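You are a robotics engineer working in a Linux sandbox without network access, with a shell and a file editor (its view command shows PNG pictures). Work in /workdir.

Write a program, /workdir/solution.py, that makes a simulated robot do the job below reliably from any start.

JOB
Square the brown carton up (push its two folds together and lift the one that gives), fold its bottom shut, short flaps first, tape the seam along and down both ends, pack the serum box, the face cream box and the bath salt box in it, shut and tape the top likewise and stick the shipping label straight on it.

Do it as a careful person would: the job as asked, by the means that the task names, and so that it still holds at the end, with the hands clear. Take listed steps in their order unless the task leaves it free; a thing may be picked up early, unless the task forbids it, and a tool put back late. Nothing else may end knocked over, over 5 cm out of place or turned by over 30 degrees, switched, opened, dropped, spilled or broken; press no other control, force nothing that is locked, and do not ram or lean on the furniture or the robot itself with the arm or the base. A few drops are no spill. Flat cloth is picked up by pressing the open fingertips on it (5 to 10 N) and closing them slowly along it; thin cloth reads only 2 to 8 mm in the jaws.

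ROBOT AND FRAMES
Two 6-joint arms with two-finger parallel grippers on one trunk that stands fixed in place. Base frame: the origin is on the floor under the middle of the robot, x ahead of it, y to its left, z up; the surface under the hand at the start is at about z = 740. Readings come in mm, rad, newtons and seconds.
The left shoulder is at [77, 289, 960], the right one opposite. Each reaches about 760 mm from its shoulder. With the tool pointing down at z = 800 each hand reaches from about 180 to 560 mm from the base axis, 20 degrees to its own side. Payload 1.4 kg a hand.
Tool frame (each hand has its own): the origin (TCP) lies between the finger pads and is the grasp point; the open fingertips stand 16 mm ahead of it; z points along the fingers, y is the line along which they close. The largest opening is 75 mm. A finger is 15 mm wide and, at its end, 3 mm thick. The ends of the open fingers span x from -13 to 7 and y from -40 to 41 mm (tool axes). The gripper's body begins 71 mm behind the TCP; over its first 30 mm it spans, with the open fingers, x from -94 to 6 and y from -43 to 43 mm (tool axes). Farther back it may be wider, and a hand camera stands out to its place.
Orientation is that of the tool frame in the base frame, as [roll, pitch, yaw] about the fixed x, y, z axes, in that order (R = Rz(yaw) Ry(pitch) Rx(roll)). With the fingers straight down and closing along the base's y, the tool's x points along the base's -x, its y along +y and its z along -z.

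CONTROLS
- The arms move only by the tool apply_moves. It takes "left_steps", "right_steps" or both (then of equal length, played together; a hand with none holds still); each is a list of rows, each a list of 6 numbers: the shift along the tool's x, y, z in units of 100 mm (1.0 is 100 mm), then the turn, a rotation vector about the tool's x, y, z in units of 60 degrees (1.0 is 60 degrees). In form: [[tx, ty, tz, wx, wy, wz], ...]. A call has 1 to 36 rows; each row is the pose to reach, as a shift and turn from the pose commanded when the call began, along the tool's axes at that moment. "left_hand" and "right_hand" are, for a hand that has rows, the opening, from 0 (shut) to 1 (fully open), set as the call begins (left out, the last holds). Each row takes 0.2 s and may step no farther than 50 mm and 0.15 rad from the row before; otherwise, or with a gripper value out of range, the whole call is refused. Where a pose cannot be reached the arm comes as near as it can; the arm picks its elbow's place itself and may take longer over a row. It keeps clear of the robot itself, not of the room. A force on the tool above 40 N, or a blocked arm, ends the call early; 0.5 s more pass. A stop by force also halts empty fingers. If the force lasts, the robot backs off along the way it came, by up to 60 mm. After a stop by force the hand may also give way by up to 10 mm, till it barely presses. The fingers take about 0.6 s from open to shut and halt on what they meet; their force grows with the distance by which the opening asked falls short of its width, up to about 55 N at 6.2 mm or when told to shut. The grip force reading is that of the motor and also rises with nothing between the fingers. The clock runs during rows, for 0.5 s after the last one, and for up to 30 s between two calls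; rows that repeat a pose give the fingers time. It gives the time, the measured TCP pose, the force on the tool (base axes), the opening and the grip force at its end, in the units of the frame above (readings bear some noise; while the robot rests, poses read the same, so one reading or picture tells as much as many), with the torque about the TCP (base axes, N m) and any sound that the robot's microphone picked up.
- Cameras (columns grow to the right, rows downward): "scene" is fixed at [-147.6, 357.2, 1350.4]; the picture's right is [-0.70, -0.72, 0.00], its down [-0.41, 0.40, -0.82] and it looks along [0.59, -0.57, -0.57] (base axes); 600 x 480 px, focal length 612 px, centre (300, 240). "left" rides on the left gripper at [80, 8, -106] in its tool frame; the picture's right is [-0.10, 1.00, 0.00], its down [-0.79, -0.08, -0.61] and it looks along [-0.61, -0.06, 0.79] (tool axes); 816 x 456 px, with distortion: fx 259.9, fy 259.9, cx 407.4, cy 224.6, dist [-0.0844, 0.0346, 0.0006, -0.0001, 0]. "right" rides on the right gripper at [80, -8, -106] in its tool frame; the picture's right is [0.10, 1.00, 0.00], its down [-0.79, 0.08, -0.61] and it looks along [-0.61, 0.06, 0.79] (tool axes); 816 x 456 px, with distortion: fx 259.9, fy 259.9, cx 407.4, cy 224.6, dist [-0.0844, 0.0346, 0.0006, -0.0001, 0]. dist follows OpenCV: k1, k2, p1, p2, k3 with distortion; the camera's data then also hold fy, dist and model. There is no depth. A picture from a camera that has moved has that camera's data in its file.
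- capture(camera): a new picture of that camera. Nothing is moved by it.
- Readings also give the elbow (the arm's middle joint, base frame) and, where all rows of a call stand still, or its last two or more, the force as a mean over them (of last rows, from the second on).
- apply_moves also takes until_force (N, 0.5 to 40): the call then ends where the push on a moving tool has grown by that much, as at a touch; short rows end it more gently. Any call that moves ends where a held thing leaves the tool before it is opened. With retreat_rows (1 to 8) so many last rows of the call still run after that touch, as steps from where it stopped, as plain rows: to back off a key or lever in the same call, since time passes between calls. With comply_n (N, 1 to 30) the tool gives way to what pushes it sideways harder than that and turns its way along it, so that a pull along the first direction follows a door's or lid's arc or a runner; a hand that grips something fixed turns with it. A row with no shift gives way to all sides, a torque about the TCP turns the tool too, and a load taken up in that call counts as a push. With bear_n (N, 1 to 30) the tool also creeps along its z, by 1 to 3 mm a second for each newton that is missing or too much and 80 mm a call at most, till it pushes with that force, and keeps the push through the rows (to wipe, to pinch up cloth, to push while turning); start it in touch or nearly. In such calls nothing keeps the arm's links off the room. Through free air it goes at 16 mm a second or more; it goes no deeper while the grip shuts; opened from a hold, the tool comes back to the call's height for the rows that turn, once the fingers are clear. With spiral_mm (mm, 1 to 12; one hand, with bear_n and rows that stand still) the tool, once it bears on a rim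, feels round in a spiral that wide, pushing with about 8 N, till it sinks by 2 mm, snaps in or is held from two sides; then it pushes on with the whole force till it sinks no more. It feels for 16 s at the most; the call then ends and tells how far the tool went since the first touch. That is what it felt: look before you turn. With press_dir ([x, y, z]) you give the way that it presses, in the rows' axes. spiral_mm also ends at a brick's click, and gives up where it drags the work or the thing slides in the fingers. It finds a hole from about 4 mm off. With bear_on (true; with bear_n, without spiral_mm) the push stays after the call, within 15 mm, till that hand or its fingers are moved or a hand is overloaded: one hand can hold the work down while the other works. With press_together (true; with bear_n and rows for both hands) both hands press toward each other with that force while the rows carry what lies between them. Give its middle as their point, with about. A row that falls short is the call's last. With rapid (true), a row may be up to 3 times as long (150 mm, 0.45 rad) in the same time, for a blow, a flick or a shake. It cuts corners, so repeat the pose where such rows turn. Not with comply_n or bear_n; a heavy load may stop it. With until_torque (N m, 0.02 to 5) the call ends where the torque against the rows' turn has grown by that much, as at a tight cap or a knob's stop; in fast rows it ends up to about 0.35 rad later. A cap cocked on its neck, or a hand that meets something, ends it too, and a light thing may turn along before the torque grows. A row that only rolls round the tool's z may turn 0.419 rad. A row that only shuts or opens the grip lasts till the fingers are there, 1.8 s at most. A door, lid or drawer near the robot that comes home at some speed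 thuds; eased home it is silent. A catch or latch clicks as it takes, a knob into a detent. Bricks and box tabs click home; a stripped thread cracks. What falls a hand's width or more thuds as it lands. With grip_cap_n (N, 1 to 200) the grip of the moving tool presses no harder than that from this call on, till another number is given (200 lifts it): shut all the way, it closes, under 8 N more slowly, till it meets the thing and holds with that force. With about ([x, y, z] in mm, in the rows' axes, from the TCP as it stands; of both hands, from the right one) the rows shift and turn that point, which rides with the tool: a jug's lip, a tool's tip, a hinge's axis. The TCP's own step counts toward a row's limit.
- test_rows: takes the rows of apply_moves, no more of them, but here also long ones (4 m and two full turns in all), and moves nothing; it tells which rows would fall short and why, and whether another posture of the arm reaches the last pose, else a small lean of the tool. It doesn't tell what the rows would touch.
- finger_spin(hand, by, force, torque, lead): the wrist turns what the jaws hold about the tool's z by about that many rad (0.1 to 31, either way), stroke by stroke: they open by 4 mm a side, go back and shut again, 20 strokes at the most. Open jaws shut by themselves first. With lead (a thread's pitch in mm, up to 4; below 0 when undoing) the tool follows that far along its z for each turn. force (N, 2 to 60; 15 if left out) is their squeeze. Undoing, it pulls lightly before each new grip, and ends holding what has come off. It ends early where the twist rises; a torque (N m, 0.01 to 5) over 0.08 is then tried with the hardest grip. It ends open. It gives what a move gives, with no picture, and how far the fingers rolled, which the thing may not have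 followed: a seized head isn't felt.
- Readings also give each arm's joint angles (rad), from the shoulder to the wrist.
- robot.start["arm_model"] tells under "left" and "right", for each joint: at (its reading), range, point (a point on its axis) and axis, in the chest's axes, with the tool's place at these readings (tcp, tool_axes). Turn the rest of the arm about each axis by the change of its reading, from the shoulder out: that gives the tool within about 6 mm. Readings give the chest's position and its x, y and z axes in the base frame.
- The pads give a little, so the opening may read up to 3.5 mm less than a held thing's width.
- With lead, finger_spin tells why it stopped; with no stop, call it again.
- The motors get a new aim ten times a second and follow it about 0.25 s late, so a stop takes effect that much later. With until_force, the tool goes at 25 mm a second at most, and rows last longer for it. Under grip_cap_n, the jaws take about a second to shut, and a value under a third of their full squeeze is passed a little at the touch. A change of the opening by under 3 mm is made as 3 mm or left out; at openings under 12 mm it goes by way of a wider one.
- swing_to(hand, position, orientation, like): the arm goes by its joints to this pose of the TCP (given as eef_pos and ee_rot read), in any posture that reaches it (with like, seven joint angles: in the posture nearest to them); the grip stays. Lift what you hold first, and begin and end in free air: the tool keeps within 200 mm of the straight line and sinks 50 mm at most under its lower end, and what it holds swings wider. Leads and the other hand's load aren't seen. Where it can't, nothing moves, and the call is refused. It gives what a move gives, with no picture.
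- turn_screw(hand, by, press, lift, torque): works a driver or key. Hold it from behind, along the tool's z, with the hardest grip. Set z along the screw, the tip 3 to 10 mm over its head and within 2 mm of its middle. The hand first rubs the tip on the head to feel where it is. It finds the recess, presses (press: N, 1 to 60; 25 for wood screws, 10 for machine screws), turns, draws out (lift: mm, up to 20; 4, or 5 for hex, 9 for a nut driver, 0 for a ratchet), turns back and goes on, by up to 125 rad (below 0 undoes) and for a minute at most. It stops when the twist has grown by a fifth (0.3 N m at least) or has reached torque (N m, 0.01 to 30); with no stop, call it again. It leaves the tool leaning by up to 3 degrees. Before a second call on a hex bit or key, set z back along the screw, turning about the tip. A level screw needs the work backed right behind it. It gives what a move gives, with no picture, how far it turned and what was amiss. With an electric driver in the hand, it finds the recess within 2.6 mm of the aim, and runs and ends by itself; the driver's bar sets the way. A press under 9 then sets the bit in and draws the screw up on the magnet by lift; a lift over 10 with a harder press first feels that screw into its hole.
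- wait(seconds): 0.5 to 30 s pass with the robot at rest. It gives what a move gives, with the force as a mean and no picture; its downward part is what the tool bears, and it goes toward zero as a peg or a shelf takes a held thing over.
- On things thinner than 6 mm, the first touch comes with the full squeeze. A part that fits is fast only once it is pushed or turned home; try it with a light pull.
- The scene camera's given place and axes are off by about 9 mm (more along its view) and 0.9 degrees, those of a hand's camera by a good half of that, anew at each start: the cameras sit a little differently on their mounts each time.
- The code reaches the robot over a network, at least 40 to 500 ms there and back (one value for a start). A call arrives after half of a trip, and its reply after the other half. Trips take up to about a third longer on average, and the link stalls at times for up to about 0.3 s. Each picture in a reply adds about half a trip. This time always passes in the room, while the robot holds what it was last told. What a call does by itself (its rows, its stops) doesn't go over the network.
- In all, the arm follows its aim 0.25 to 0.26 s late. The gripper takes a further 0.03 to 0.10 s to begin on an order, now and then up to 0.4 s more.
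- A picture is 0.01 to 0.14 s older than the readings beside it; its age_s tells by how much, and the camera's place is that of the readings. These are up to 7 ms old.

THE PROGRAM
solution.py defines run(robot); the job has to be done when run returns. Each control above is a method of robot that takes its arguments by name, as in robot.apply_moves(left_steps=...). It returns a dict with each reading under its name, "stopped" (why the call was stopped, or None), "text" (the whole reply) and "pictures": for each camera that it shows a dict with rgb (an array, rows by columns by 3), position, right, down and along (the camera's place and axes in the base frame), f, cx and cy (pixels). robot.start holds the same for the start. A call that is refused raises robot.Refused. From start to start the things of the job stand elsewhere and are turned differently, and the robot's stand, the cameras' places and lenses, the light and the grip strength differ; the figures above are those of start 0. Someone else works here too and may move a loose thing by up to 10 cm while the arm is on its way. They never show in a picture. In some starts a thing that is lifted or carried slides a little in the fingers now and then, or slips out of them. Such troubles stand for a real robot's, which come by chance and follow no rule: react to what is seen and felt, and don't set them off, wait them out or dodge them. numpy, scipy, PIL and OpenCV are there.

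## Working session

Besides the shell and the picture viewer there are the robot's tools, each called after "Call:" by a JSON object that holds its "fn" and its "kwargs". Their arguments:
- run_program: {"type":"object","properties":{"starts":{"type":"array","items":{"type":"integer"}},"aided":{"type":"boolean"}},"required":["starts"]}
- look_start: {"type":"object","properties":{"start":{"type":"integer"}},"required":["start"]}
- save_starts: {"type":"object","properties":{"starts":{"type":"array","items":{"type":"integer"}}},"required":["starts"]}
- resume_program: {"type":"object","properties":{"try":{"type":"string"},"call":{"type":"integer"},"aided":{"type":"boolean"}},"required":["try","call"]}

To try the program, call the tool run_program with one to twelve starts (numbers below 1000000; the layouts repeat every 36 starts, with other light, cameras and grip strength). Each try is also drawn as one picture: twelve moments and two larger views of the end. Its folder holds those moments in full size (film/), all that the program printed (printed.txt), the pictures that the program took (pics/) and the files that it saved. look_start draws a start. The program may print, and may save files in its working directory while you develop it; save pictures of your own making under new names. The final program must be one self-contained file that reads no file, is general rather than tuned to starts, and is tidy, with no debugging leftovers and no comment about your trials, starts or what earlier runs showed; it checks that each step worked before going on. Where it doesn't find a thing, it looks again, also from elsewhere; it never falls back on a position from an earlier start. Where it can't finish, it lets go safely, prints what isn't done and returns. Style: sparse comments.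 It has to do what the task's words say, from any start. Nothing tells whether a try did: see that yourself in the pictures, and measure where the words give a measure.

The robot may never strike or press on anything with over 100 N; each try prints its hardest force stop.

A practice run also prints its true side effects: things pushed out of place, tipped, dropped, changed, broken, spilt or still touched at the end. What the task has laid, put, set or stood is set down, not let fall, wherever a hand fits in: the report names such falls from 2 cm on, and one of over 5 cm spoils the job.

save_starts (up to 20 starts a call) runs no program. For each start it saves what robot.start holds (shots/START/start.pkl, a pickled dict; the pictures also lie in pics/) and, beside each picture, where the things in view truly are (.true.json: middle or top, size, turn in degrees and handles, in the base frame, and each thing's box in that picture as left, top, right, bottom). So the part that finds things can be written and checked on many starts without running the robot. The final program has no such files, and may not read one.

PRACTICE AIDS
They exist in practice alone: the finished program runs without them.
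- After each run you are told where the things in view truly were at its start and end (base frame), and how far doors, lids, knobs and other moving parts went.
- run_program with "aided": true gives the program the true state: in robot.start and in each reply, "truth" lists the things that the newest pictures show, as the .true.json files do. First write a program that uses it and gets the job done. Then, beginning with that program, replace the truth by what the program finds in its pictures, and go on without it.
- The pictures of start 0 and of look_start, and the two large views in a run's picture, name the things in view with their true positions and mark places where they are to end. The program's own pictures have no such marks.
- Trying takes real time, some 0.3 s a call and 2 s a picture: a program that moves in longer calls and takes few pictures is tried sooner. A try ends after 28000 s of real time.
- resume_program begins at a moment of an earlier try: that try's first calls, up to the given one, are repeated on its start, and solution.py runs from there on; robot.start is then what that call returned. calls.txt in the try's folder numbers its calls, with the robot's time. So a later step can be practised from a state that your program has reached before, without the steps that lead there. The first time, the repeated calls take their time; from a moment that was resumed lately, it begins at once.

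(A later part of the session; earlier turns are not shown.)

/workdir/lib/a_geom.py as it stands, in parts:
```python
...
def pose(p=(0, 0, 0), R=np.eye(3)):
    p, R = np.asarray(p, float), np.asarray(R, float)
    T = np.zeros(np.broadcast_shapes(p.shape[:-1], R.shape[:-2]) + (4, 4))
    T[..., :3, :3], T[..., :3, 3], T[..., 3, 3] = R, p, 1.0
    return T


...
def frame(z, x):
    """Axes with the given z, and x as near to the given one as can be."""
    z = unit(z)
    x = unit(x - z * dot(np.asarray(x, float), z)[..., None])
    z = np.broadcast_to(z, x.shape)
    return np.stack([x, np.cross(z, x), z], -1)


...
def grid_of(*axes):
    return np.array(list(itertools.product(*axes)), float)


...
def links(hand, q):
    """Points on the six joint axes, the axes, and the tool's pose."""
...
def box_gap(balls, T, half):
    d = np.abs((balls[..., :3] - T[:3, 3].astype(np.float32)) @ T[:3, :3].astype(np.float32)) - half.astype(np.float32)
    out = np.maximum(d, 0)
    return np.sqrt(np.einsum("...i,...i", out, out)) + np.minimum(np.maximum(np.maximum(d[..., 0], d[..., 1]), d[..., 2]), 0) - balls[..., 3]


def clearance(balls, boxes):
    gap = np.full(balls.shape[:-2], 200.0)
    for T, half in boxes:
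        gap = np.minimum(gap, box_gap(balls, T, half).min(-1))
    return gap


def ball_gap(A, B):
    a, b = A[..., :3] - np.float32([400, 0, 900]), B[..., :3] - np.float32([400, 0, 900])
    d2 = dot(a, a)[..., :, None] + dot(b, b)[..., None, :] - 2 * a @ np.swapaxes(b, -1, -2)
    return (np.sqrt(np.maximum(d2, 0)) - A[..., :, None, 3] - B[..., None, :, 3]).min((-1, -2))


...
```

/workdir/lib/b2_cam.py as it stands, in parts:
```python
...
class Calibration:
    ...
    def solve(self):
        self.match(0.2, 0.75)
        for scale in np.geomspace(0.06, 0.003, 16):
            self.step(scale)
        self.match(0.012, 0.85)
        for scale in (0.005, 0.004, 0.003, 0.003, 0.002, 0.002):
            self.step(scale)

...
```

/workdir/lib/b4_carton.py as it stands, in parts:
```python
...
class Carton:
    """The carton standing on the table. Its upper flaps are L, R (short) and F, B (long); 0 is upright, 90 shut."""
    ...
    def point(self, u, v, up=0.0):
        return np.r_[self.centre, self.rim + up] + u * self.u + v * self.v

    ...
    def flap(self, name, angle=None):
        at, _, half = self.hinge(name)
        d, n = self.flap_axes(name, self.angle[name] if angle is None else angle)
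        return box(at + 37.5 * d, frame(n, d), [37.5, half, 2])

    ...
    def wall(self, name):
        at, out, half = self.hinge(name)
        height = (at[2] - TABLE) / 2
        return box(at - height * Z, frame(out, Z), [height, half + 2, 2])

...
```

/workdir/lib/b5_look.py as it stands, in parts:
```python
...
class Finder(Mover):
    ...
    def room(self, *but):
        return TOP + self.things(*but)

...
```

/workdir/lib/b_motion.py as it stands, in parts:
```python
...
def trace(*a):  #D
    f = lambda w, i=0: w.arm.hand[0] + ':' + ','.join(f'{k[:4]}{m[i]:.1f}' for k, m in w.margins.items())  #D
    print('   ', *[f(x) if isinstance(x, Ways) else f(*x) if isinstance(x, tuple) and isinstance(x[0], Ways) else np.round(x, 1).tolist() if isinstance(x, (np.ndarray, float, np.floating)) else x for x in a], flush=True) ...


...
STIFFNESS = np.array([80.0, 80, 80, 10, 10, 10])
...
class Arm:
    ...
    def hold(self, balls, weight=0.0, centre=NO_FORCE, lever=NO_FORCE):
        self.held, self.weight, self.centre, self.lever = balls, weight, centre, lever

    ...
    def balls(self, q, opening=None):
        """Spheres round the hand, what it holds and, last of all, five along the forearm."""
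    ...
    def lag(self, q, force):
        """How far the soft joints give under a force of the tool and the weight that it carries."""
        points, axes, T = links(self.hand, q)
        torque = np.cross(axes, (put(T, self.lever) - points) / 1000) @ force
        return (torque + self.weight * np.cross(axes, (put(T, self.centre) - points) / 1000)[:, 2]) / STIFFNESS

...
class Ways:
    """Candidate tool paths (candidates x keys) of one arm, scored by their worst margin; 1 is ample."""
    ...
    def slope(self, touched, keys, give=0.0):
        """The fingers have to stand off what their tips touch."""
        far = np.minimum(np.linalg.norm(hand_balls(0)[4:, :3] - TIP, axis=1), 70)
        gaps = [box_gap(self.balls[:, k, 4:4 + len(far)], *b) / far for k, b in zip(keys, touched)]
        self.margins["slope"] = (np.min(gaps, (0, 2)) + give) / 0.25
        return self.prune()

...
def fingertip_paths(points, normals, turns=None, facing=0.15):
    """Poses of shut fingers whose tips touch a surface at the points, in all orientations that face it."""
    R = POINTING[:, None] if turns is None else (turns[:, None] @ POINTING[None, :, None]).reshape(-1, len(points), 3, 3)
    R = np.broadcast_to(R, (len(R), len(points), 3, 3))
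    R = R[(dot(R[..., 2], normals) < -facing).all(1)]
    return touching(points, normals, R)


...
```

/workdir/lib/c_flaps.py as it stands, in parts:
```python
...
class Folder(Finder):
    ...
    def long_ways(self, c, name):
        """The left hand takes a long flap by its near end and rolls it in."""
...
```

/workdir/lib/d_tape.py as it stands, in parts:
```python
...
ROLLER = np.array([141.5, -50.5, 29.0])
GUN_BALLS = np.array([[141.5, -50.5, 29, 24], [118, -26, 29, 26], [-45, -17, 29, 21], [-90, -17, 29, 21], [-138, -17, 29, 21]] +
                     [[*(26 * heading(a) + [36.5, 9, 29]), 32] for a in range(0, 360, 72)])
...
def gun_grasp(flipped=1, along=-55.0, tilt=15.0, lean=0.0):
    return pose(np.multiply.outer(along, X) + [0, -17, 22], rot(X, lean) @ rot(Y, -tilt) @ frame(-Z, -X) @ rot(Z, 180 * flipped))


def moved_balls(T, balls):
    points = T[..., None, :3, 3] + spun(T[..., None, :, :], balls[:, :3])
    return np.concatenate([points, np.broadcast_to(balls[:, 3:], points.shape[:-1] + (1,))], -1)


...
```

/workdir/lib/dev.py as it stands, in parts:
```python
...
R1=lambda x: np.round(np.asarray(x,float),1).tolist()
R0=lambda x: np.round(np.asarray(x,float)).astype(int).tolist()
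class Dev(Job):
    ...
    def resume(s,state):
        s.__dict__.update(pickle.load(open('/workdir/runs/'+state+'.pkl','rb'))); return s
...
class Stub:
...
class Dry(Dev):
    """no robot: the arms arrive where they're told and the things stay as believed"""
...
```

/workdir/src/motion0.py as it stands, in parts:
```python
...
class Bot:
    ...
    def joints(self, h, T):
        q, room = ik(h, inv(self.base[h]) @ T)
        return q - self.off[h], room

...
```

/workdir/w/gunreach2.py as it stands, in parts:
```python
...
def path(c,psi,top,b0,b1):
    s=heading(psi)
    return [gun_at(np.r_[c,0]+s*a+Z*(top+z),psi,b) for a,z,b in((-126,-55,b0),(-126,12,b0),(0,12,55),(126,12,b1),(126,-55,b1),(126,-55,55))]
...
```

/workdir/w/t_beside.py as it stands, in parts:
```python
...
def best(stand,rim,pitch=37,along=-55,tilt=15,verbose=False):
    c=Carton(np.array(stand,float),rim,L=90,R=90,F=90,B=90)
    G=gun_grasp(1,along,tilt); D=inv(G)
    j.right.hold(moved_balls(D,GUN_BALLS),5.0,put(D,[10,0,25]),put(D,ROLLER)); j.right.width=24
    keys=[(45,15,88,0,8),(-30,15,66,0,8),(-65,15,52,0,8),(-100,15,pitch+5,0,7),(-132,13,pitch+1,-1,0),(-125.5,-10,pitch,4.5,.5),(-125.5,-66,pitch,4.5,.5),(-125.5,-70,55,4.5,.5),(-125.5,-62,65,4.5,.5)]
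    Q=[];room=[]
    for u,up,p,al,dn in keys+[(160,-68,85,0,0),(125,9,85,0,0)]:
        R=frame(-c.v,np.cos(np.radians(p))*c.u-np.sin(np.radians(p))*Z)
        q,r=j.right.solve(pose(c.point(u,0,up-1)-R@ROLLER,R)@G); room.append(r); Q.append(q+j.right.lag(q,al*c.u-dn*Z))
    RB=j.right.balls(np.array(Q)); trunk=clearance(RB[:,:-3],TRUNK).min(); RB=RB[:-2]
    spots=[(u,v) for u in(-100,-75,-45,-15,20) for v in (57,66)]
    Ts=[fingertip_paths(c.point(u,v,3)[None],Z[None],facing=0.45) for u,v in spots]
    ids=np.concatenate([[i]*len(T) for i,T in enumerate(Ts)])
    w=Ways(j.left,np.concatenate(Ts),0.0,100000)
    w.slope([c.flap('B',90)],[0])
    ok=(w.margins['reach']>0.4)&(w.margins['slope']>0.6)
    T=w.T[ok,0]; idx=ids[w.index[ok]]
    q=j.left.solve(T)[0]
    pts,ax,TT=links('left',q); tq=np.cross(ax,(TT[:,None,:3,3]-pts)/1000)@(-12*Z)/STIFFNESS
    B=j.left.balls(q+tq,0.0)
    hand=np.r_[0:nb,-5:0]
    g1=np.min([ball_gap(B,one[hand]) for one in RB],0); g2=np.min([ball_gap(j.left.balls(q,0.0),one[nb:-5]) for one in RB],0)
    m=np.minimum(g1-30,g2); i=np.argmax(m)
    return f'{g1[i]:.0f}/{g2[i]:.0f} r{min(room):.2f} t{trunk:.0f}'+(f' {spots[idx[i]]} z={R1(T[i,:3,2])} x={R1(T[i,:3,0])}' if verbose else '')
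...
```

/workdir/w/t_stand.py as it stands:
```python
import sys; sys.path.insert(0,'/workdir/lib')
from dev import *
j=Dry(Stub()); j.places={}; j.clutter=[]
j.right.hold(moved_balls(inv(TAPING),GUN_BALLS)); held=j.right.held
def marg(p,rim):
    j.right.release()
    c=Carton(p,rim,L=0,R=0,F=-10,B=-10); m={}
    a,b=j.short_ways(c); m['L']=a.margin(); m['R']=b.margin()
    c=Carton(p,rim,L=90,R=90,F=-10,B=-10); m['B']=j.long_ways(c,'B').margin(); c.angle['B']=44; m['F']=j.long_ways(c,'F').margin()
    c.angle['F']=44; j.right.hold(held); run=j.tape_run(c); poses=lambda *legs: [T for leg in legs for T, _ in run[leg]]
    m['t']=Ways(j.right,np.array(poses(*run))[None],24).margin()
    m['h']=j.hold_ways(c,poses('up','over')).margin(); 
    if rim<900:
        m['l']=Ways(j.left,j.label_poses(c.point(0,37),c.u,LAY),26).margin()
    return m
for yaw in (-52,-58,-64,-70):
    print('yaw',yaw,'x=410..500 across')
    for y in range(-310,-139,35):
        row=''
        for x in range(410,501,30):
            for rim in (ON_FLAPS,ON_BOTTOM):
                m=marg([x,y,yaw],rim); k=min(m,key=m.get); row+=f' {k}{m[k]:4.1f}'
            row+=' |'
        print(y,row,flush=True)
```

```bash
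cd /workdir; cat lib/g_pack.py lib/i_label.py; sed -n '50,60p' runs/080_start32/log.txt | cut -c1-200; sed -n '74,80p' runs/080_start4/log.txt | cut -c1-200
```

```text
from f_turn import *


# ---------------------------------------------------------------- the boxes

# Each box's turn and its way down as (height over the floor, across the carton, lean). The short flaps need both ends free.
PACKED = {"bath salt box": (180, [(198, 8, 20), (143, 16, 24), (93, 28, 26), (22, 37, 26), (0, 38, 26)]),
          "face cream box": (180, [(198, -5, 12), (143, -10, 6), (93, -16, 2), (30, -19, 0), (0, -12, 0)]),
          "serum box": (-90, [(198, -5, 0), (143, -5, 0), (93, -5, 0), (63, -5, 0), (41, -5, 0)])}
FLOOR = TABLE + 7


def box_grasps(size, tilts, leans=(0,), offsets=(0,)):
    """Tool poses round the box's middle, closing across its width."""
    turns = (0, 90, 180, 270) if size[0] == size[1] else (0, 180)
    grid = grid_of(turns, tilts, leans, offsets)
    turn, tilt, lean, offset = grid.T
    T = pose(np.outer(offset, X) + (size[2] / 2 - 3) * Z, rot(X, lean) @ rot(Y, tilt) @ frame(-Z, X))
    return pose(R=rot(Z, turn)) @ T, grid


def box_balls(size):
    r = min(size[1], size[2]) / 2
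    return np.array([[x, y, 0, r * 1.15] for x in np.linspace(-1, 1, 3) * (size[0] / 2 - r) for y in (r - size[1] / 2, size[1] / 2 - r)])


def box_at(name, p):
    return placed(p, TABLE + SIZES[name][2] / 2)


def gape(name, spare=22):
    return min(SIZES[name][1] + spare, 75)


class Packer(Turner):
    def pick_ways(self, hand, name, places, G, boxes):
        T = (box_at(name, places)[..., None, :, :] @ G).reshape(-1, 4, 4)
        w = Ways(self.arms[hand], np.stack([T @ pose([0, 0, -55]), T], 1), gape(name), len(T))
        return w.clear("room", boxes, 10)

    def packing(self, name, c):
        """Grasps of a box and, for each, the right hand's best way down into the carton."""
        size, (turn, way) = SIZES[name], PACKED[name]
        G, grid = box_grasps(size, (-10, -5, 0, 5, 10), offsets=(8, 16) if turn < 0 else (-8, 0, 8))
        keys = []
        for height, across, lean in way:
            R = rot(c.u, lean) @ rot(Z, c.yaw + turn)
            keys.append(pose(np.r_[c.point(0, across)[:2], FLOOR + height + np.abs(R[2]) @ size / 2], R))
        w = Ways(self.right, np.array(keys)[None] @ (pose(R=rot(Z, -grid[:, 0])) @ G)[:, None], gape(name, 9))
        w.bonus = -0.01 * np.abs(grid[w.index][:, [1, 3]]).sum(1)
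        w.clear("carton", c.parts(), 7)
        return G[w.index], w

    def pack_plan(self, name):
        G, into = self.packing(name, self.carton)
        w = self.pick_ways("right", name, self.places[name], G, self.around(name))
        w.margins["into"] = 1.3 + 2 * (into.score()[w.index] - into.score().max())
        w.prune()
        trace('pack', name, w, (into, w.index[0]))  #D
        return w.margin(), G[w.index[0]], into.T[w.index[0]]

    def restow(self, name, zones, urge):
        """Moves a box to a spot outside the zones; urge is how much it counts that the right hand can pack it from there."""
        size, now, boxes = SIZES[name], self.places[name], self.around(name)
        P = grid_of(np.arange(self.edge + 50, 560, 25), np.arange(-90, self.leftmost + 130, 25), range(0, 90 if size[0] == size[1] else 180, 30))
        balls = moved_balls(box_at(name, P), box_balls(size))
        gap = np.minimum(clearance(balls, boxes[1:]), clearance(balls, zones) + 18)
        P, gap = P[gap > min(18, gap.max() - 1)], gap[gap > min(18, gap.max() - 1)]
        upright = self.carton or Carton(self.stand, ON_BOTTOM, F=-10, B=-10)
        G, into = self.packing(name, upright)
        G = G[into.score() > into.score().max() - 0.02][:4]
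        later = self.pick_ways("right", name, P, G, self.room(name, "flat carton") + upright.bulk()).by_group(len(P), len(G))
        worth = urge * (later > 0.7) * np.minimum(later, 1.2) + np.minimum(gap, 40) / 100 - np.linalg.norm((P - now)[:, :2], axis=1) / 1000
        order = np.argsort(-worth)[:60]
        P, worth = np.r_[P[order], P[order] + 180 * Z], np.tile(worth[order], 2)
        G, grid = box_grasps(size, (0, 15, 30, 45), (-12, 0, 12), (0,) if size[0] < 80 else (-15, 0, 15))
        level = pose(G[:, :3, 3], rot(Z, grid[:, 0]) @ rot(X, -grid[:, 2]) @ rot(Z, -grid[:, 0]) @ G[:, :3, :3])
        plans = []
        for hand in HANDS:
            up = self.pick_ways(hand, name, now, G, boxes)
            up.bonus = -np.abs(grid[up.index]) @ [0, 0.004, 0.03, 0.005]
            up.prune(8)
            down = self.pick_ways(hand, name, P, level[up.index], boxes)
            i, j = np.divmod(down.index, len(up.index))
            down.margins["pick"], down.bonus = up.margin(j), up.bonus[j] + worth[i]
            i, j = divmod(down.prune().index[0], len(up.index))
            plans.append((down.score()[0] - 9 * (down.margin() < 0), down, G[up.index[j]], P[i]))
        _, down, grasp, spot = max(plans, key=lambda plan: plan[0])
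        hand, (above, T) = down.arm.hand, down.best()
        trace('restow', name, hand, spot)  #D
        self.pick(hand, name, grasp)
        self.travel(self.around(), **{hand: shifted(T, 45 * Z)})
        self.let_go(hand, name, [above, shifted(T, 14 * Z), T], 22)
        self.places[name] = spot

    def pick(self, hand, name, grasp):
        arm, size, at = self.arms[hand], SIZES[name], lambda: box_at(name, self.places[name]) @ grasp
        self.approach(name, lambda: self.reach(hand, at() @ pose([0, 0, -55]), gape(name)), [hand], 16)
        T, D = at(), inv(grasp)
        self.go(mm=20, **{hand: [T @ pose([0, 0, -40]), T]})
        self.go(grips={hand: 0}, hold=6, options=dict(grip_cap_n=12))
        self.show('grip')  #D
        if abs(arm.opening - size[1] + 1) > 6:
            raise Failed(f"the {name} is not in the hand")
        arm.hold(moved_balls(D, box_balls(size)), 1.0, D[:3, 3])
        arm.width, self.carried = size[1], (arm, name, T, self.places.pop(name))
        self.go(mm=25, **{hand: shifted(T, 50 * Z)})

    def let_go(self, hand, name, path, spare):
        arm = self.arms[hand]
        self.go(mm=16, **{hand: list(path[1:-1])})
        self.go(mm=8, hold=1, **{hand: (path[-1], -2 * Z)})
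        self.show('down')  #D
        if arm.at[2, 3] > path[-1][2, 3] + 16:
            self.go(mm=22, **{hand: list(path[-2::-1])})
            raise Failed(f"the {name} does not go down")
        arm.release()
        self.carried = None
        self.go(grips={hand: gape(name, spare)}, hold=3, options=dict(grip_cap_n=200), **{hand: path[-1]})
        self.go(mm=22, **{hand: list(path[-2::-1])})

    def box_check(self, name):
        """After a mishap with a box: puts it back, or finds it if it has left the hand."""
        if self.carried:
            (arm, _, T, place), self.carried = self.carried, None
            if arm.opening > SIZES[name][1] - 8:
                self.go(**{arm.hand: shifted(arm.at, np.clip(self.carton.rim + 135 - arm.at[2, 3], 0, 200) * Z if self.over_carton(arm) else 0)})
                self.travel(self.around(), **{arm.hand: shifted(T, 45 * Z)})
                self.let_go(arm.hand, name, [T @ pose([0, 0, -55]), shifted(T, 14 * Z), T], 22)
                self.places[name] = place
                return
            arm.release()
            if self.over_carton(arm):
                return
            self.places[name] = np.r_[arm.at[:2, 3], place[2]]
        if name in self.places:
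            self.locate(name)

    def over_carton(self, arm):
        c = self.carton
        return c and (np.abs((arm.at[:3, 3] - c.point(0, 0)) @ np.c_[c.u, c.v]) < [105, 70]).all()

    def clear_away(self, zones):
        blocks = lambda name: clearance(moved_balls(box_at(name, self.places[name]), box_balls(SIZES[name])), zones) < -4
        for name in sorted(SIZES, key=lambda name: -self.places[name][1]):
            self.persist(lambda: self.restow(name, zones, 0.8), lambda: (self.carried or blocks(name)) and self.box_check(name),
                         lambda: not blocks(name))

    def pack(self, name):
        def act():
            self.centre()
            if self.pack_plan(name)[0] < 0.55:
                self.restow(name, [], 3.0)
            _, grasp, path = self.pack_plan(name)
            self.pick("right", name, grasp)
            self.travel(self.around(), right=path[0])
            self.let_go("right", name, path, 9)

        def review():
            self.box_check(name)
            self.track()

        self.persist(act, review, lambda: name not in self.places, 5)
from h_square import *


# ---------------------------------------------------------------- the label

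# The fingers' way as (ahead, up): off the feeder from the label's free end, and down onto the flap from the carton's middle.
PEEL = np.array([(0, 1), (-10, 21), (-40, 51), (-100, 71)], float)
LAY = np.array([(-42, 97), (-42, 60), (-52, 37), (-57, 22), (-85, 18), (-120, 42)], float)
LABEL_BESIDE = 37.0
LABEL_GRASPS = grid_of((22, 16), (-45, -30, -15, 0, 15, 30, 45), (1, -1))


class Labeller(Squarer):
    def label_poses(self, start, way, keys):
        pitch, twist, flip = LABEL_GRASPS.T
        side = np.cross(Z, way)
        R = frame(rot(side, pitch) @ way, flip[:, None] * side) @ rot(Y, twist)
        return pose(start + keys[:, :1] * way + keys[:, 1:] * Z, R[:, None])

    def peel_poses(self):
        p = self.places["label"]
        T = self.label_poses(put(placed(p), [-59, 0, 76]), heading(p[2]), PEEL)
        return np.concatenate([T[:, :1] @ pose([0, 0, -50]), T], 1)

    def lay_label(self):
        """Peels the label off its feeder and lays it along the far flap, its hanging end first."""
        c = self.carton
        lay = self.label_poses(c.point(0, LABEL_BESIDE), c.u, LAY)
        w = Ways(self.left, np.concatenate([self.peel_poses(), lay], 1), 26)
        w.bonus = np.abs(LABEL_GRASPS[w.index]) @ [0.03, -0.008, 0]
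        w.clear("room", TOP + c.bulk(), 12, slice(5)).clear("things", self.things("label"), 12, slice(5)).best()
        lay, peel = lay[w.index[0]], lambda: self.peel_poses()[w.index[0]]
        self.approach("label", lambda: self.reach("left", peel()[0], 26), ["left"], 16)
        self.go(mm=12, hold=1, left=[peel()[0], peel()[1]])
        self.go(grips=dict(left=0), hold=3, options=dict(grip_cap_n=200))
        self.show('label pinched')  #D
        self.go(mm=8, left=list(peel()[2:]))
        self.left.hold(np.array([[x, 0, z, 30.0] for x in (-20, 20) for z in (50, 100)]))
        try:
            self.go(left=shifted(self.left.goal, 50 * Z))
            self.travel(self.around(), left=lay[0])
            self.go(mm=8, hold=1, left=list(lay[1:4]))
            self.show('label down')  #D
        finally:
            self.left.release()
        self.go(grips=dict(left=14), hold=2)
        self.go(mm=8, left=list(lay[4:]))

    def find_label(self):
        """The label's place on the carton, if it lies there."""
        c, shape = self.carton, label_shape(ON_BOTTOM - TABLE + 2, 0.0)
        views = self.sight(corners(*c.bulk()[0], 0), rise=70)
        plain = [v.filtered("plain") for v in views]
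        p, score = search(plain, shape, np.r_[c.point(0, LABEL_BESIDE)[:2], c.yaw], 70, 45, 1)[0]
        p, share, _ = fit(plain, shape.model, p, shape.spread)
        trace('label on carton', (p[:2] - c.centre) @ np.c_[c.u, c.v][:2], p[2] - c.yaw, share, score)  #D
        self.label_place = p if share > 0.3 and score > 0.5 else None

    def press_label(self):
        points = put(placed(self.label_place, ON_BOTTOM + 2), [[x, 0, 0] for x in (42, 0, -42)])
        ways = [Ways(arm, fingertip_paths(points, np.tile(Z, (3, 1)), facing=0.7)) for arm in self.arms.values()]
        for w in ways:
            w.bonus = -w.T[:, 0, 2, 2]
            w.slope([self.carton.bulk()[0]] * 3, range(3)).clear("room", self.room(), 25)
        w = max(ways, key=lambda w: w.score()[0])
        hand, keys = w.arm.hand, w.best()
        self.reach(hand, shifted(keys[0], 30 * Z), 0)
        for T in keys:
            self.go(mm=12, rows=2, **{hand: [shifted(T, 18 * Z), T, (T, -7 * Z), (T, -7 * Z), T, shifted(T, 18 * Z)]})

    def label(self):
        def review():
            self.find_label()
            if self.label_place is None:
                self.locate("label")

        self.label_place = None
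        self.persist(self.lay_label, review, lambda: self.label_place is not None, 3)
        self.persist(self.press_label, self.find_label)
    way left l:reac4.3,trun8.0,room1.7
    way right r:reac2.4,trun8.0,room3.5
[88] spot flat carton 50 [478, -140, -82] err [-61, -13, -3] [0.5, 67.0, 0.08]
    way left l:reac2.2,trun2.9,othe2.4,room5.0
    way right r:reac1.4,trun6.9,othe2.4,room5.7
[91] spot flat carton 130 [541, -130, -79] err None [0.71, 142.0, 0.4]
   # 94 stopped in row 5 (left hand): the force on the tool passed its limit at 40 N (the readings are from after the stop); the commanded pose is now the measured one
    RETRY stopped in row 5 (left hand): the force on the tool passed its limit at 40 N (the readings are from after the stop); the commanded pose is now the measured one
    way left l:reac1.5,trun5.8,othe2.7,room5.7
    way right r:reac1.4,trun6.9,othe2.3,room5.7
[101] spot flat carton 130 [541, -118, -80] err None [0.65, 141.0, 0.38]
    way right r:reac1.5,trun5.3,room1.6
[118] spot flat carton 50 [442, -314, -77] err [33, 7, 1] [0.44, 76.0, 0.09]
    way left l:reac1.8,trun8.0,othe2.6,room5.7
    way right r:reac1.8,trun4.5,othe4.9,room4.6
[121] spot flat carton 130 [414, -321, -78] err [4, 0, 0] [0.65, 144.0, 0.38]
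   # 123 stopped in row 4 (left hand): the force on the tool passed its limit at 40 N (the readings are from after the stop); the commanded pose is now the measured one
    RETRY stopped in row 4 (left hand): the force on the tool passed its limit at 40 N (the readings are from after the stop); the commanded pose is now the measured one
```

```bash
cd /workdir
sed -i 's/for u in(-100,-75,-45,-15,20) for v in (57,66)/for u in US for v in (57,64)/; s/^nb=len/US=(-45,-15,20)\nnb=len/' w/t_beside.py
cat > w/t_b2.py <<'E'
from t_beside import *
import f_turn
S=[(460,-205,-57),(460,-205,-52),(455,-225,-59),(455,-225,-54),(448,-243,-61),(448,-243,-56),(440,-260,-63),(440,-260,-58),(428,-275,-64),(428,-275,-59)]
for s in S:
    print(s,*[' | '.join(best(s,rim,37,-55,t) for t in (0,15,30)) for rim in (917,843)],sep='  ||  ')
E
cd w; python t_b2.py; sed -i 's/for yaw in (-52,-58,-64,-70)/for yaw in (-48,-53,-58)/; s/range(-310,-139,35)/range(-280,-139,35)/' t_stand.py; python t_stand.py
```

```text
(460, -205, -57)  ||  54/24 r0.38 t63 | 46/25 r0.63 t101 | 36/11 r0.51 t106  ||  52/22 r-0.04 t4 | 34/6 r0.46 t36 | 19/10 r0.51 t53
(460, -205, -52)  ||  82/35 r0.32 t43 | 62/37 r0.53 t94 | 52/20 r0.55 t100  ||  64/34 r-0.12 t3 | 60/37 r0.36 t31 | 51/34 r0.55 t44
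(455, -225, -59)  ||  53/22 r0.37 t54 | 48/22 r0.60 t100 | 34/21 r0.50 t106  ||  51/24 r-0.06 t4 | 37/15 r0.42 t36 | 22/-1 r0.50 t53
(455, -225, -54)  ||  79/32 r0.29 t36 | 60/34 r0.50 t88 | 49/29 r0.54 t99  ||  67/31 r-0.15 t3 | 58/34 r0.33 t30 | 43/16 r0.54 t42
(448, -243, -61)  ||  65/18 r0.34 t46 | 47/20 r0.58 t97 | 31/17 r0.48 t104  ||  51/24 r-0.08 t3 | 38/10 r0.39 t35 | 28/7 r0.48 t50
(448, -243, -56)  ||  77/30 r0.26 t29 | 59/30 r0.48 t84 | 53/26 r0.52 t98  ||  70/29 r-0.17 t-5 | 57/31 r0.30 t30 | 38/28 r0.52 t39
(440, -260, -63)  ||  64/15 r0.31 t40 | 44/17 r0.55 t94 | 29/14 r0.46 t103  ||  54/14 r-0.11 t3 | 38/2 r0.36 t34 | 24/-3 r0.46 t48
(440, -260, -58)  ||  85/22 r0.24 t24 | 71/24 r0.46 t80 | 54/22 r0.50 t91  ||  58/27 r-0.20 t-14 | 57/29 r0.27 t28 | 41/15 r0.50 t36
(428, -275, -64)  ||  34/7 r0.27 t30 | 31/-3 r0.51 t86 | 31/-2 r0.44 t92  ||  32/15 r-0.15 t-11 | 41/-1 r0.32 t30 | 26/-3 r0.44 t40
(428, -275, -59)  ||  54/32 r0.19 t17 | 49/34 r0.42 t74 | 40/17 r0.47 t76  ||  60/27 r-0.24 t-28 | 62/30 r0.23 t19 | 44/12 r0.47 t28
yaw -48 x=410..500 across
-280  B 0.5 t-1.1 | L 0.3 t-1.0 | L-0.3 t-0.8 | R-2.7 L-0.5 |
-245  B 0.4 t-0.2 | F 0.9 t-0.1 | L 0.5 t 0.3 | R-2.2 L 0.7 |
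-210  B 0.4 B-0.4 | B 0.6 B 0.4 | R 0.7 B 0.4 | R-2.0 B 0.4 |
-175  B 0.2 B-0.6 | B 0.4 B 0.2 | B 0.4 B 0.2 | R-2.0 B 0.4 |
-140  B 0.1 B-0.7 | B 0.4 B 0.2 | B 0.4 B 0.2 | R-2.2 B 0.2 |
yaw -53 x=410..500 across
-280  L 0.9 t-0.4 | L 0.5 t-0.3 | L-0.6 t 0.2 | L-2.8 L-1.0 |
-245  F 0.7 B 0.0 | F 0.9 B 0.4 | R 0.8 B 0.4 | R-1.3 B 0.6 |
-210  B 0.4 B-0.1 | B 0.6 B 0.2 | F 0.7 B 0.4 | R-1.1 B 0.4 |
-175  B 0.3 B-0.4 | B 0.4 B 0.2 | B 0.4 B 0.2 | R-0.9 B 0.2 |
-140  B 0.2 B-0.5 | B 0.3 B 0.0 | B 0.4 B 0.2 | R-1.2 B 0.2 |
yaw -58 x=410..500 across
-280  L 0.8 t 0.2 | L 0.5 t 0.5 | L-1.1 L 0.5 | L-3.5 L-1.7 |
-245  F 0.7 B 0.3 | B 0.9 B 0.4 | R 0.9 B 0.4 | L-0.6 B 0.6 |
-210  B 0.4 B-0.0 | B 0.5 B 0.2 | B 0.7 B 0.3 | R-0.1 B 0.4 |
-175  B 0.4 B-0.1 | B 0.4 B 0.2 | B 0.4 B 0.2 | R 0.0 B 0.2 |
-140  B 0.2 B-0.4 | B 0.3 B-0.1 | B 0.4 B 0.1 | R-0.2 B 0.2 |
```

```bash
cd /workdir/w; cat > t_b3.py <<'E'
from t_beside import *
def table(stand,rim,keys,spots,tilt=15):
    c=Carton(np.array(stand,float),rim,L=90,R=90,F=90,B=90)
    G=gun_grasp(1,-55,tilt); D=inv(G)
    j.right.hold(moved_balls(D,GUN_BALLS),5.0,put(D,[10,0,25]),put(D,ROLLER)); j.right.width=24
    Q=[];room=[]
    for u,up,p,al,dn in keys:
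        R=frame(-c.v,np.cos(np.radians(p))*c.u-np.sin(np.radians(p))*Z)
        q,r=j.right.solve(pose(c.point(u,0,up-1)-R@ROLLER,R)@G); room.append(r); Q.append(q+j.right.lag(q,al*c.u-dn*Z))
    RB=j.right.balls(np.array(Q))
    Ts=[fingertip_paths(c.point(u,v,3)[None],Z[None],facing=0.45) for u,v in spots]
    ids=np.concatenate([[i]*len(T) for i,T in enumerate(Ts)])
    w=Ways(j.left,np.concatenate(Ts),0.0,100000); w.slope([c.flap('B',90)],[0])
    ok=(w.margins['reach']>0.4)&(w.margins['slope']>0.6)
    T=w.T[ok,0]; idx=ids[w.index[ok]]; q=j.left.solve(T)[0]
    pts,ax,TT=links('left',q); tq=np.cross(ax,(TT[:,None,:3,3]-pts)/1000)@(-12*Z)/STIFFNESS
    B=j.left.balls(q+tq,0.0); hand=np.r_[0:nb,-5:0]
    g1=np.array([ball_gap(B,one[hand]) for one in RB]); g2=np.array([ball_gap(j.left.balls(q,0.0),one[nb:-5]) for one in RB])
    i=np.argmax(np.minimum(g1.min(0)-30,g2.min(0)))
    print(stand,rim,spots[idx[i]],R1(T[i,:3,2]),'lag',np.round(tq[i],2).tolist(),'\n   g1',R0(g1[:,i]),'g2',R0(g2[:,i]),'reach',np.round(room,2).tolist(),'trunk',R0(clearance(RB[:,:-3],TRUNK)))
S=[(u,v) for u in (-45,-15,20) for v in (57,64)]
old=[(45,15,88,0,8),(-30,15,66,0,8),(-65,15,52,0,8),(-100,15,42,0,7),(-132,13,38,-1,0),(-125.5,-10,37,4.5,.5),(-125.5,-66,37,4.5,.5),(-125.5,-70,55,4.5,.5),(-125.5,-62,65,4.5,.5)]
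new=[(45,15,88,0,8),(-10,15,50,0,8),(-50,15,32,0,8),(-100,15,25,0,7),(-132,13,25,-1,0),(-125.5,-10,28,4.5,.5),(-125.5,-66,37,4.5,.5),(-125.5,-70,55,4.5,.5),(-125.5,-66,60,4.5,.5)]
for st in ((460,-205,-57),(460,-205,-52)):
  for rim in (917,843):
    for k in (old,new): table(st,rim,k,S)
E
python t_b3.py; cat > t_long2.py <<'E'
import sys; sys.path.insert(0,'/workdir/lib')
from dev import *
for st,n in (('080_start32/state434','B'),('080_start32/state446','F'),('080_start32/state459','F'),('080_start1/state133','F')):
    j=Dry(Stub()).resume(st); c=j.carton; w=j.long_ways(c,n); trace(st,c.state,w, w.index[0],grid_of((0, 15, 30, 45, 60), (1, -1), (56, 61))[w.index[0]])
    others = [c.wall(k) for k in "LRFB"] + [c.flap("F" if n == "B" else "B"),c.flap('L',90)]
    for k in range(w.T.shape[1]):
        g=[box_gap(w.balls[0,k],*b) for b in others]
        print('   ',R0(w.T[0,k,:3,3]),R1(w.T[0,k,:3,2]),R1(w.T[0,k,:3,0]),[(int(x.min()),int(x.argmin())) for x in g],R0(np.degrees(j.left.solve(w.T[0,k])[0])))
E
python t_long2.py
```

```text
(460, -205, -57) 917 (-45, 64) [-0.1, -0.9, -0.5] lag [0.0, 0.08, 0.05, 0.11, 0.15, -0.02] 
   g1 [201, 97, 90, 70, 48, 46, 56, 73, 75] g2 [93, 57, 38, 27, 25, 40, 44, 47, 34] reach [0.87, 0.92, 0.83, 0.81, 0.67, 0.67, 0.65, 0.63, 0.67] trunk [200, 168, 148, 144, 159, 139, 101, 111, 122]
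(460, -205, -57) 917 (-45, 64) [-0.1, -0.9, -0.5] lag [0.0, 0.08, 0.05, 0.08, 0.15, -0.04] 
   g1 [248, 100, 68, 28, 25, 26, 43, 60, 72] g2 [93, 53, 17, 10, 2, 20, 25, 25, 30] reach [0.87, 0.78, 0.67, 0.61, 0.54, 0.58, 0.65, 0.63, 0.65] trunk [200, 140, 114, 122, 132, 124, 101, 111, 116]
(460, -205, -57) 843 (-45, 64) [-0.1, -0.9, -0.5] lag [0.0, 0.08, 0.05, 0.08, 0.15, -0.04] 
   g1 [251, 133, 94, 57, 34, 41, 48, 53, 82] g2 [93, 60, 41, 11, 6, 23, 26, 24, 31] reach [0.87, 0.64, 0.58, 0.61, 0.67, 0.62, 0.5, 0.46, 0.46] trunk [172, 115, 96, 102, 103, 90, 36, 73, 74]
(460, -205, -57) 843 (-45, 64) [-0.1, -0.9, -0.5] lag [0.0, 0.08, 0.05, 0.1, 0.15, -0.03] 
   g1 [226, 79, 63, 44, 33, 43, 63, 48, 54] g2 [93, 50, 19, 11, 4, 30, 35, 30, 25] reach [0.87, 0.53, 0.49, 0.59, 0.54, 0.58, 0.5, 0.46, 0.46] trunk [172, 85, 77, 64, 73, 53, 36, 73, 73]
(460, -205, -52) 917 (-15, 64) [-0.1, -0.9, -0.5] lag [0.0, 0.09, 0.05, 0.12, 0.15, -0.02] 
   g1 [182, 100, 112, 92, 78, 64, 62, 101, 101] g2 [70, 56, 42, 37, 46, 53, 53, 48, 38] reach [0.78, 0.9, 0.77, 0.73, 0.73, 0.67, 0.53, 0.55, 0.6] trunk [200, 166, 139, 132, 143, 122, 94, 99, 113]
(460, -205, -52) 917 (-15, 64) [-0.1, -0.9, -0.5] lag [0.0, 0.09, 0.05, 0.1, 0.15, -0.03] 
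   g1 [202, 82, 93, 60, 57, 53, 59, 85, 87] g2 [70, 45, 24, 28, 34, 36, 47, 34, 29] reach [0.78, 0.74, 0.58, 0.62, 0.59, 0.63, 0.53, 0.55, 0.57] trunk [200, 136, 101, 111, 127, 116, 94, 99, 105]
(460, -205, -52) 843 (-15, 64) [-0.1, -0.9, -0.5] lag [0.0, 0.09, 0.05, 0.12, 0.15, -0.02] 
   g1 [185, 99, 106, 76, 60, 60, 81, 92, 91] g2 [70, 58, 44, 38, 40, 51, 65, 48, 37] reach [0.78, 0.62, 0.51, 0.51, 0.56, 0.5, 0.42, 0.36, 0.38] trunk [181, 113, 82, 86, 96, 83, 31, 56, 56]
(460, -205, -52) 843 (-45, 64) [-0.1, -0.9, -0.5] lag [0.0, 0.08, 0.05, 0.11, 0.15, -0.02] 
   g1 [205, 76, 83, 75, 60, 71, 92, 70, 70] g2 [91, 57, 38, 38, 38, 52, 62, 46, 37] reach [0.78, 0.48, 0.39, 0.48, 0.56, 0.51, 0.42, 0.36, 0.37] trunk [181, 75, 60, 61, 66, 51, 31, 56, 54]
    080_start32/state434 [455.2, -203.9, -57.3, -0.9, 91.0, 91.0, -16.1, -6.8] l:reac0.9,trun1.3,cart0.5,room2.7 9 [30.0, 1.0, 61.0]
    [450, -35, 928] [0.4, -0.8, -0.5] [-0.4, 0.4, -0.9] [(78, 0), (252, 2), (173, 0), (75, 1), (171, 0), (77, 0)] [31, 22, 110, -8, 63, -4]
    [471, -73, 904] [0.4, -0.8, -0.5] [-0.4, 0.4, -0.9] [(54, 0), (203, 2), (160, 0), (46, 1), (155, 22), (49, 0)] [34, 32, 101, -9, 65, -3]
    [447, -88, 900] [0.6, -0.6, -0.5] [-0.0, 0.6, -0.8] [(50, 0), (202, 2), (123, 22), (46, 0), (100, 25), (44, 0)] [44, 29, 110, -19, 88, -20]
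    [428, -100, 886] [0.8, -0.5, -0.4] [0.2, 0.8, -0.6] [(39, 0), (199, 2), (78, 25), (45, 0), (32, 28), (32, 0)] [53, 35, 115, -36, 107, -39]
    [418, -106, 869] [0.8, -0.5, -0.2] [0.4, 0.8, -0.4] [(22, 4), (196, 2), (37, 28), (45, 0), (3, 20), (18, 0)] [59, 45, 116, -55, 118, -59]
    [413, -109, 849] [0.9, -0.5, -0.1] [0.5, 0.9, -0.1] [(2, 4), (195, 2), (9, 14), (45, 0), (3, 21), (0, 10)] [61, 59, 112, -76, 123, -81]
    080_start32/state446 [458.2, -204.7, -57.1, -0.6, 93.7, 91.4, -16.5, 44.0] l:reac1.4,trun2.4,cart0.8,room2.7 11 [30.0, -1.0, 61.0]
    [295, -139, 925] [0.6, -0.6, -0.5] [-0.1, 0.6, -0.8] [(78, 1), (252, 3), (74, 0), (183, 1), (119, 1), (78, 1)] [66, 19, 118, -15, 105, -7]
    [325, -172, 901] [0.6, -0.6, -0.5] [-0.1, 0.6, -0.8] [(54, 1), (203, 3), (46, 0), (167, 1), (107, 9), (49, 1)] [64, 29, 108, -16, 103, -8]
    [357, -151, 900] [0.3, -0.8, -0.5] [-0.5, 0.3, -0.8] [(50, 1), (202, 3), (46, 1), (122, 24), (63, 24), (44, 1)] [48, 29, 109, -18, 72, 16]
    [376, -139, 886] [0.2, -0.9, -0.4] [-0.8, 0.1, -0.6] [(39, 1), (198, 3), (45, 1), (76, 27), (16, 11), (32, 1)] [39, 38, 109, -29, 52, 36]
    [386, -132, 869] [0.1, -1.0, -0.2] [-0.9, -0.0, -0.4] [(22, 5), (195, 3), (45, 1), (35, 27), (8, 11), (18, 1)] [35, 49, 107, -46, 41, 57]
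    [390, -129, 849] [0.1, -1.0, -0.1] [-1.0, -0.0, -0.1] [(2, 5), (193, 3), (45, 1), (9, 15), (9, 12), (0, 11)] [33, 62, 102, -68, 36, 84]
    080_start32/state459 [456.6, -209.6, -57.3, -0.4, 87.9, 87.9, 44.0, 38.2] l:reac1.4,trun4.7,cart0.7,room2.7 11 [30.0, -1.0, 61.0]
    [365, -98, 905] [0.2, -0.9, -0.4] [-0.8, 0.1, -0.6] [(56, 1), (244, 3), (73, 1), (103, 11), (41, 7), (55, 1)] [36, 29, 117, -28, 50, 33]
    [373, -143, 887] [0.2, -0.9, -0.4] [-0.8, 0.1, -0.6] [(39, 1), (198, 3), (45, 1), (78, 27), (19, 11), (32, 1)] [40, 37, 108, -28, 53, 35]
    [375, -143, 885] [0.2, -0.9, -0.3] [-0.8, 0.1, -0.6] [(38, 1), (198, 3), (45, 1), (74, 27), (15, 11), (31, 1)] [40, 38, 108, -29, 52, 37]
    [375, -143, 885] [0.2, -0.9, -0.3] [-0.8, 0.1, -0.6] [(38, 1), (198, 3), (45, 1), (74, 27), (15, 11), (31, 1)] [40, 38, 108, -29, 52, 37]
    [384, -136, 869] [0.1, -1.0, -0.2] [-0.9, -0.0, -0.4] [(22, 5), (195, 3), (45, 1), (36, 27), (6, 13), (18, 1)] [35, 49, 106, -45, 41, 58]
    [389, -134, 849] [0.0, -1.0, -0.1] [-1.0, -0.0, -0.1] [(2, 5), (194, 3), (45, 1), (9, 15), (5, 12), (0, 11)] [34, 63, 101, -67, 36, 84]
    080_start1/state133 [452.8, -214.1, -58.7, 2.3, 97.8, 98.2, -6.4, 44.0] l:reac1.2,trun3.3,cart1.0,room4.4 7 [15.0, -1.0, 61.0]
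    [301, -128, 990] [0.5, -0.8, -0.3] [-0.0, 0.3, -1.0] [(70, 1), (254, 1), (67, 0), (169, 1), (108, 1), (69, 1)] [62, 8, 125, -30, 96, -2]
    [327, -169, 978] [0.5, -0.8, -0.3] [-0.0, 0.3, -1.0] [(58, 1), (204, 1), (49, 0), (157, 9), (95, 9), (52, 1)] [61, 19, 115, -30, 96, -2]
    [351, -154, 974] [0.4, -0.9, -0.2] [-0.4, 0.0, -0.9] [(54, 1), (203, 1), (49, 1), (123, 24), (65, 11), (47, 1)] [52, 20, 115, -33, 80, 21]
    [370, -143, 960] [0.3, -0.9, -0.2] [-0.7, -0.1, -0.7] [(38, 5), (200, 3), (48, 1), (86, 27), (21, 11), (34, 1)] [44, 27, 116, -43, 67, 45]
    [380, -136, 943] [0.3, -0.9, -0.1] [-0.9, -0.2, -0.4] [(20, 5), (197, 3), (48, 1), (44, 13), (17, 11), (19, 5)] [41, 35, 116, -56, 60, 65]
    [385, -134, 923] [0.3, -1.0, -0.0] [-1.0, -0.3, -0.1] [(2, 5), (196, 3), (48, 1), (16, 15), (17, 10), (2, 7)] [39, 46, 115, -71, 57, 87]
```

```bash
cd /workdir; ls runs/080_start32/pics | tail -75 | tr '\n' ' '; cat w/mont.py; ls runs/080_start32/film; sed -n '436,458p' runs/080_start32/calls.txt | tr '\n' ';'
```

```text
402_right.png 404_right.json 404_right.png 415_left.json 415_left.png 416_right.json 416_right.png 418_left.json 418_left.png 428_right.json 428_right.png 446_left.json 446_left.png 447_right.json 447_right.png 449_right.json 449_right.png 459_left.json 459_left.png 460_right.json 460_right.png 463_right.json 463_right.png 473_left.json 473_left.png 474_right.json 474_right.png 476_left.json 476_left.png 477_right.json 477_right.png 483_left.json 483_left.png 484_right.json 484_right.png 487_left.json 487_left.png 496_left.json 496_left.png 497_right.json 497_right.png 500_left.json 500_left.png 510_left.json 510_left.png 511_right.json 511_right.png 513_left.json 513_left.png 522_left.json 522_left.png 523_right.json 523_right.png 525_left.json 525_left.png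 534_left.json 534_left.png 535_right.json 535_right.png 538_right.json 538_right.png 545_left.json 545_left.png 546_right.json 546_right.png 548_left.json 548_left.png 557_left.json 557_left.png 558_right.json 558_right.png 562_right.json 562_right.png 572_right.json 572_right.png import sys, numpy as np, cv2
def mont(files, cols, out, scale=1.0, labels=None):
    ims=[cv2.imread(f) if isinstance(f,str) else f for f in files]
    ims=[cv2.resize(i,None,fx=scale,fy=scale,interpolation=cv2.INTER_AREA if scale<1 else cv2.INTER_CUBIC) for i in ims]
    h=max(i.shape[0] for i in ims); w=max(i.shape[1] for i in ims)
    rows=(len(ims)+cols-1)//cols
    M=np.zeros((rows*h,cols*w,3),np.uint8)
    for k,i in enumerate(ims):
        r,c=divmod(k,cols); M[r*h:r*h+i.shape[0],c*w:c*w+i.shape[1]]=i
        if labels: cv2.putText(M,str(labels[k]),(c*w+4,r*h+18),0,0.6,(0,255,0),2)
    cv2.imwrite(out,M)
if __name__=='__main__':
    out=sys.argv[1]; cols=int(sys.argv[2]); sc=float(sys.argv[3]); fs=sys.argv[4:]
    mont(fs,cols,out,sc,[f.split('/')[-1].split('.')[0] for f in fs])
00_0s.png
01_64s.png
02_97s.png
03_125s.png
04_181s.png
05_273s.png
06_392s.png
07_541s.png
08_764s.png
09_900s.png
10_1055s.png
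11_1194s.png
436 1001.7 s capture;437 1003.2 s apply_moves;438 1005.6 s apply_moves;439 1010.2 s apply_moves;440 1015.7 s wait;441 1017.5 s apply_moves;442 1018.5 s apply_moves;443 1019.6 s apply_moves;444 1024.0 s apply_moves;445 1024.1 s capture;446 1024.2 s capture;447 1029.3 s apply_moves;448 1033.5 s apply_moves;449 1033.5 s capture;450 1035.0 s apply_moves;451 1037.2 s apply_moves;452 1042.2 s apply_moves;453 1047.7 s wait;454 1049.5 s apply_moves;455 1050.5 s apply_moves;456 1051.6 s apply_moves;457 1054.8 s apply_moves;458 1054.9 s capture;
```

```bash
cd /workdir/runs/080_start32/pics; python ../../../w/mont.py /workdir/w/a.png 2 0.9 473_left.png 474_right.png 496_left.png 497_right.png 510_left.png 511_right.png
```

```text
(no output)
```

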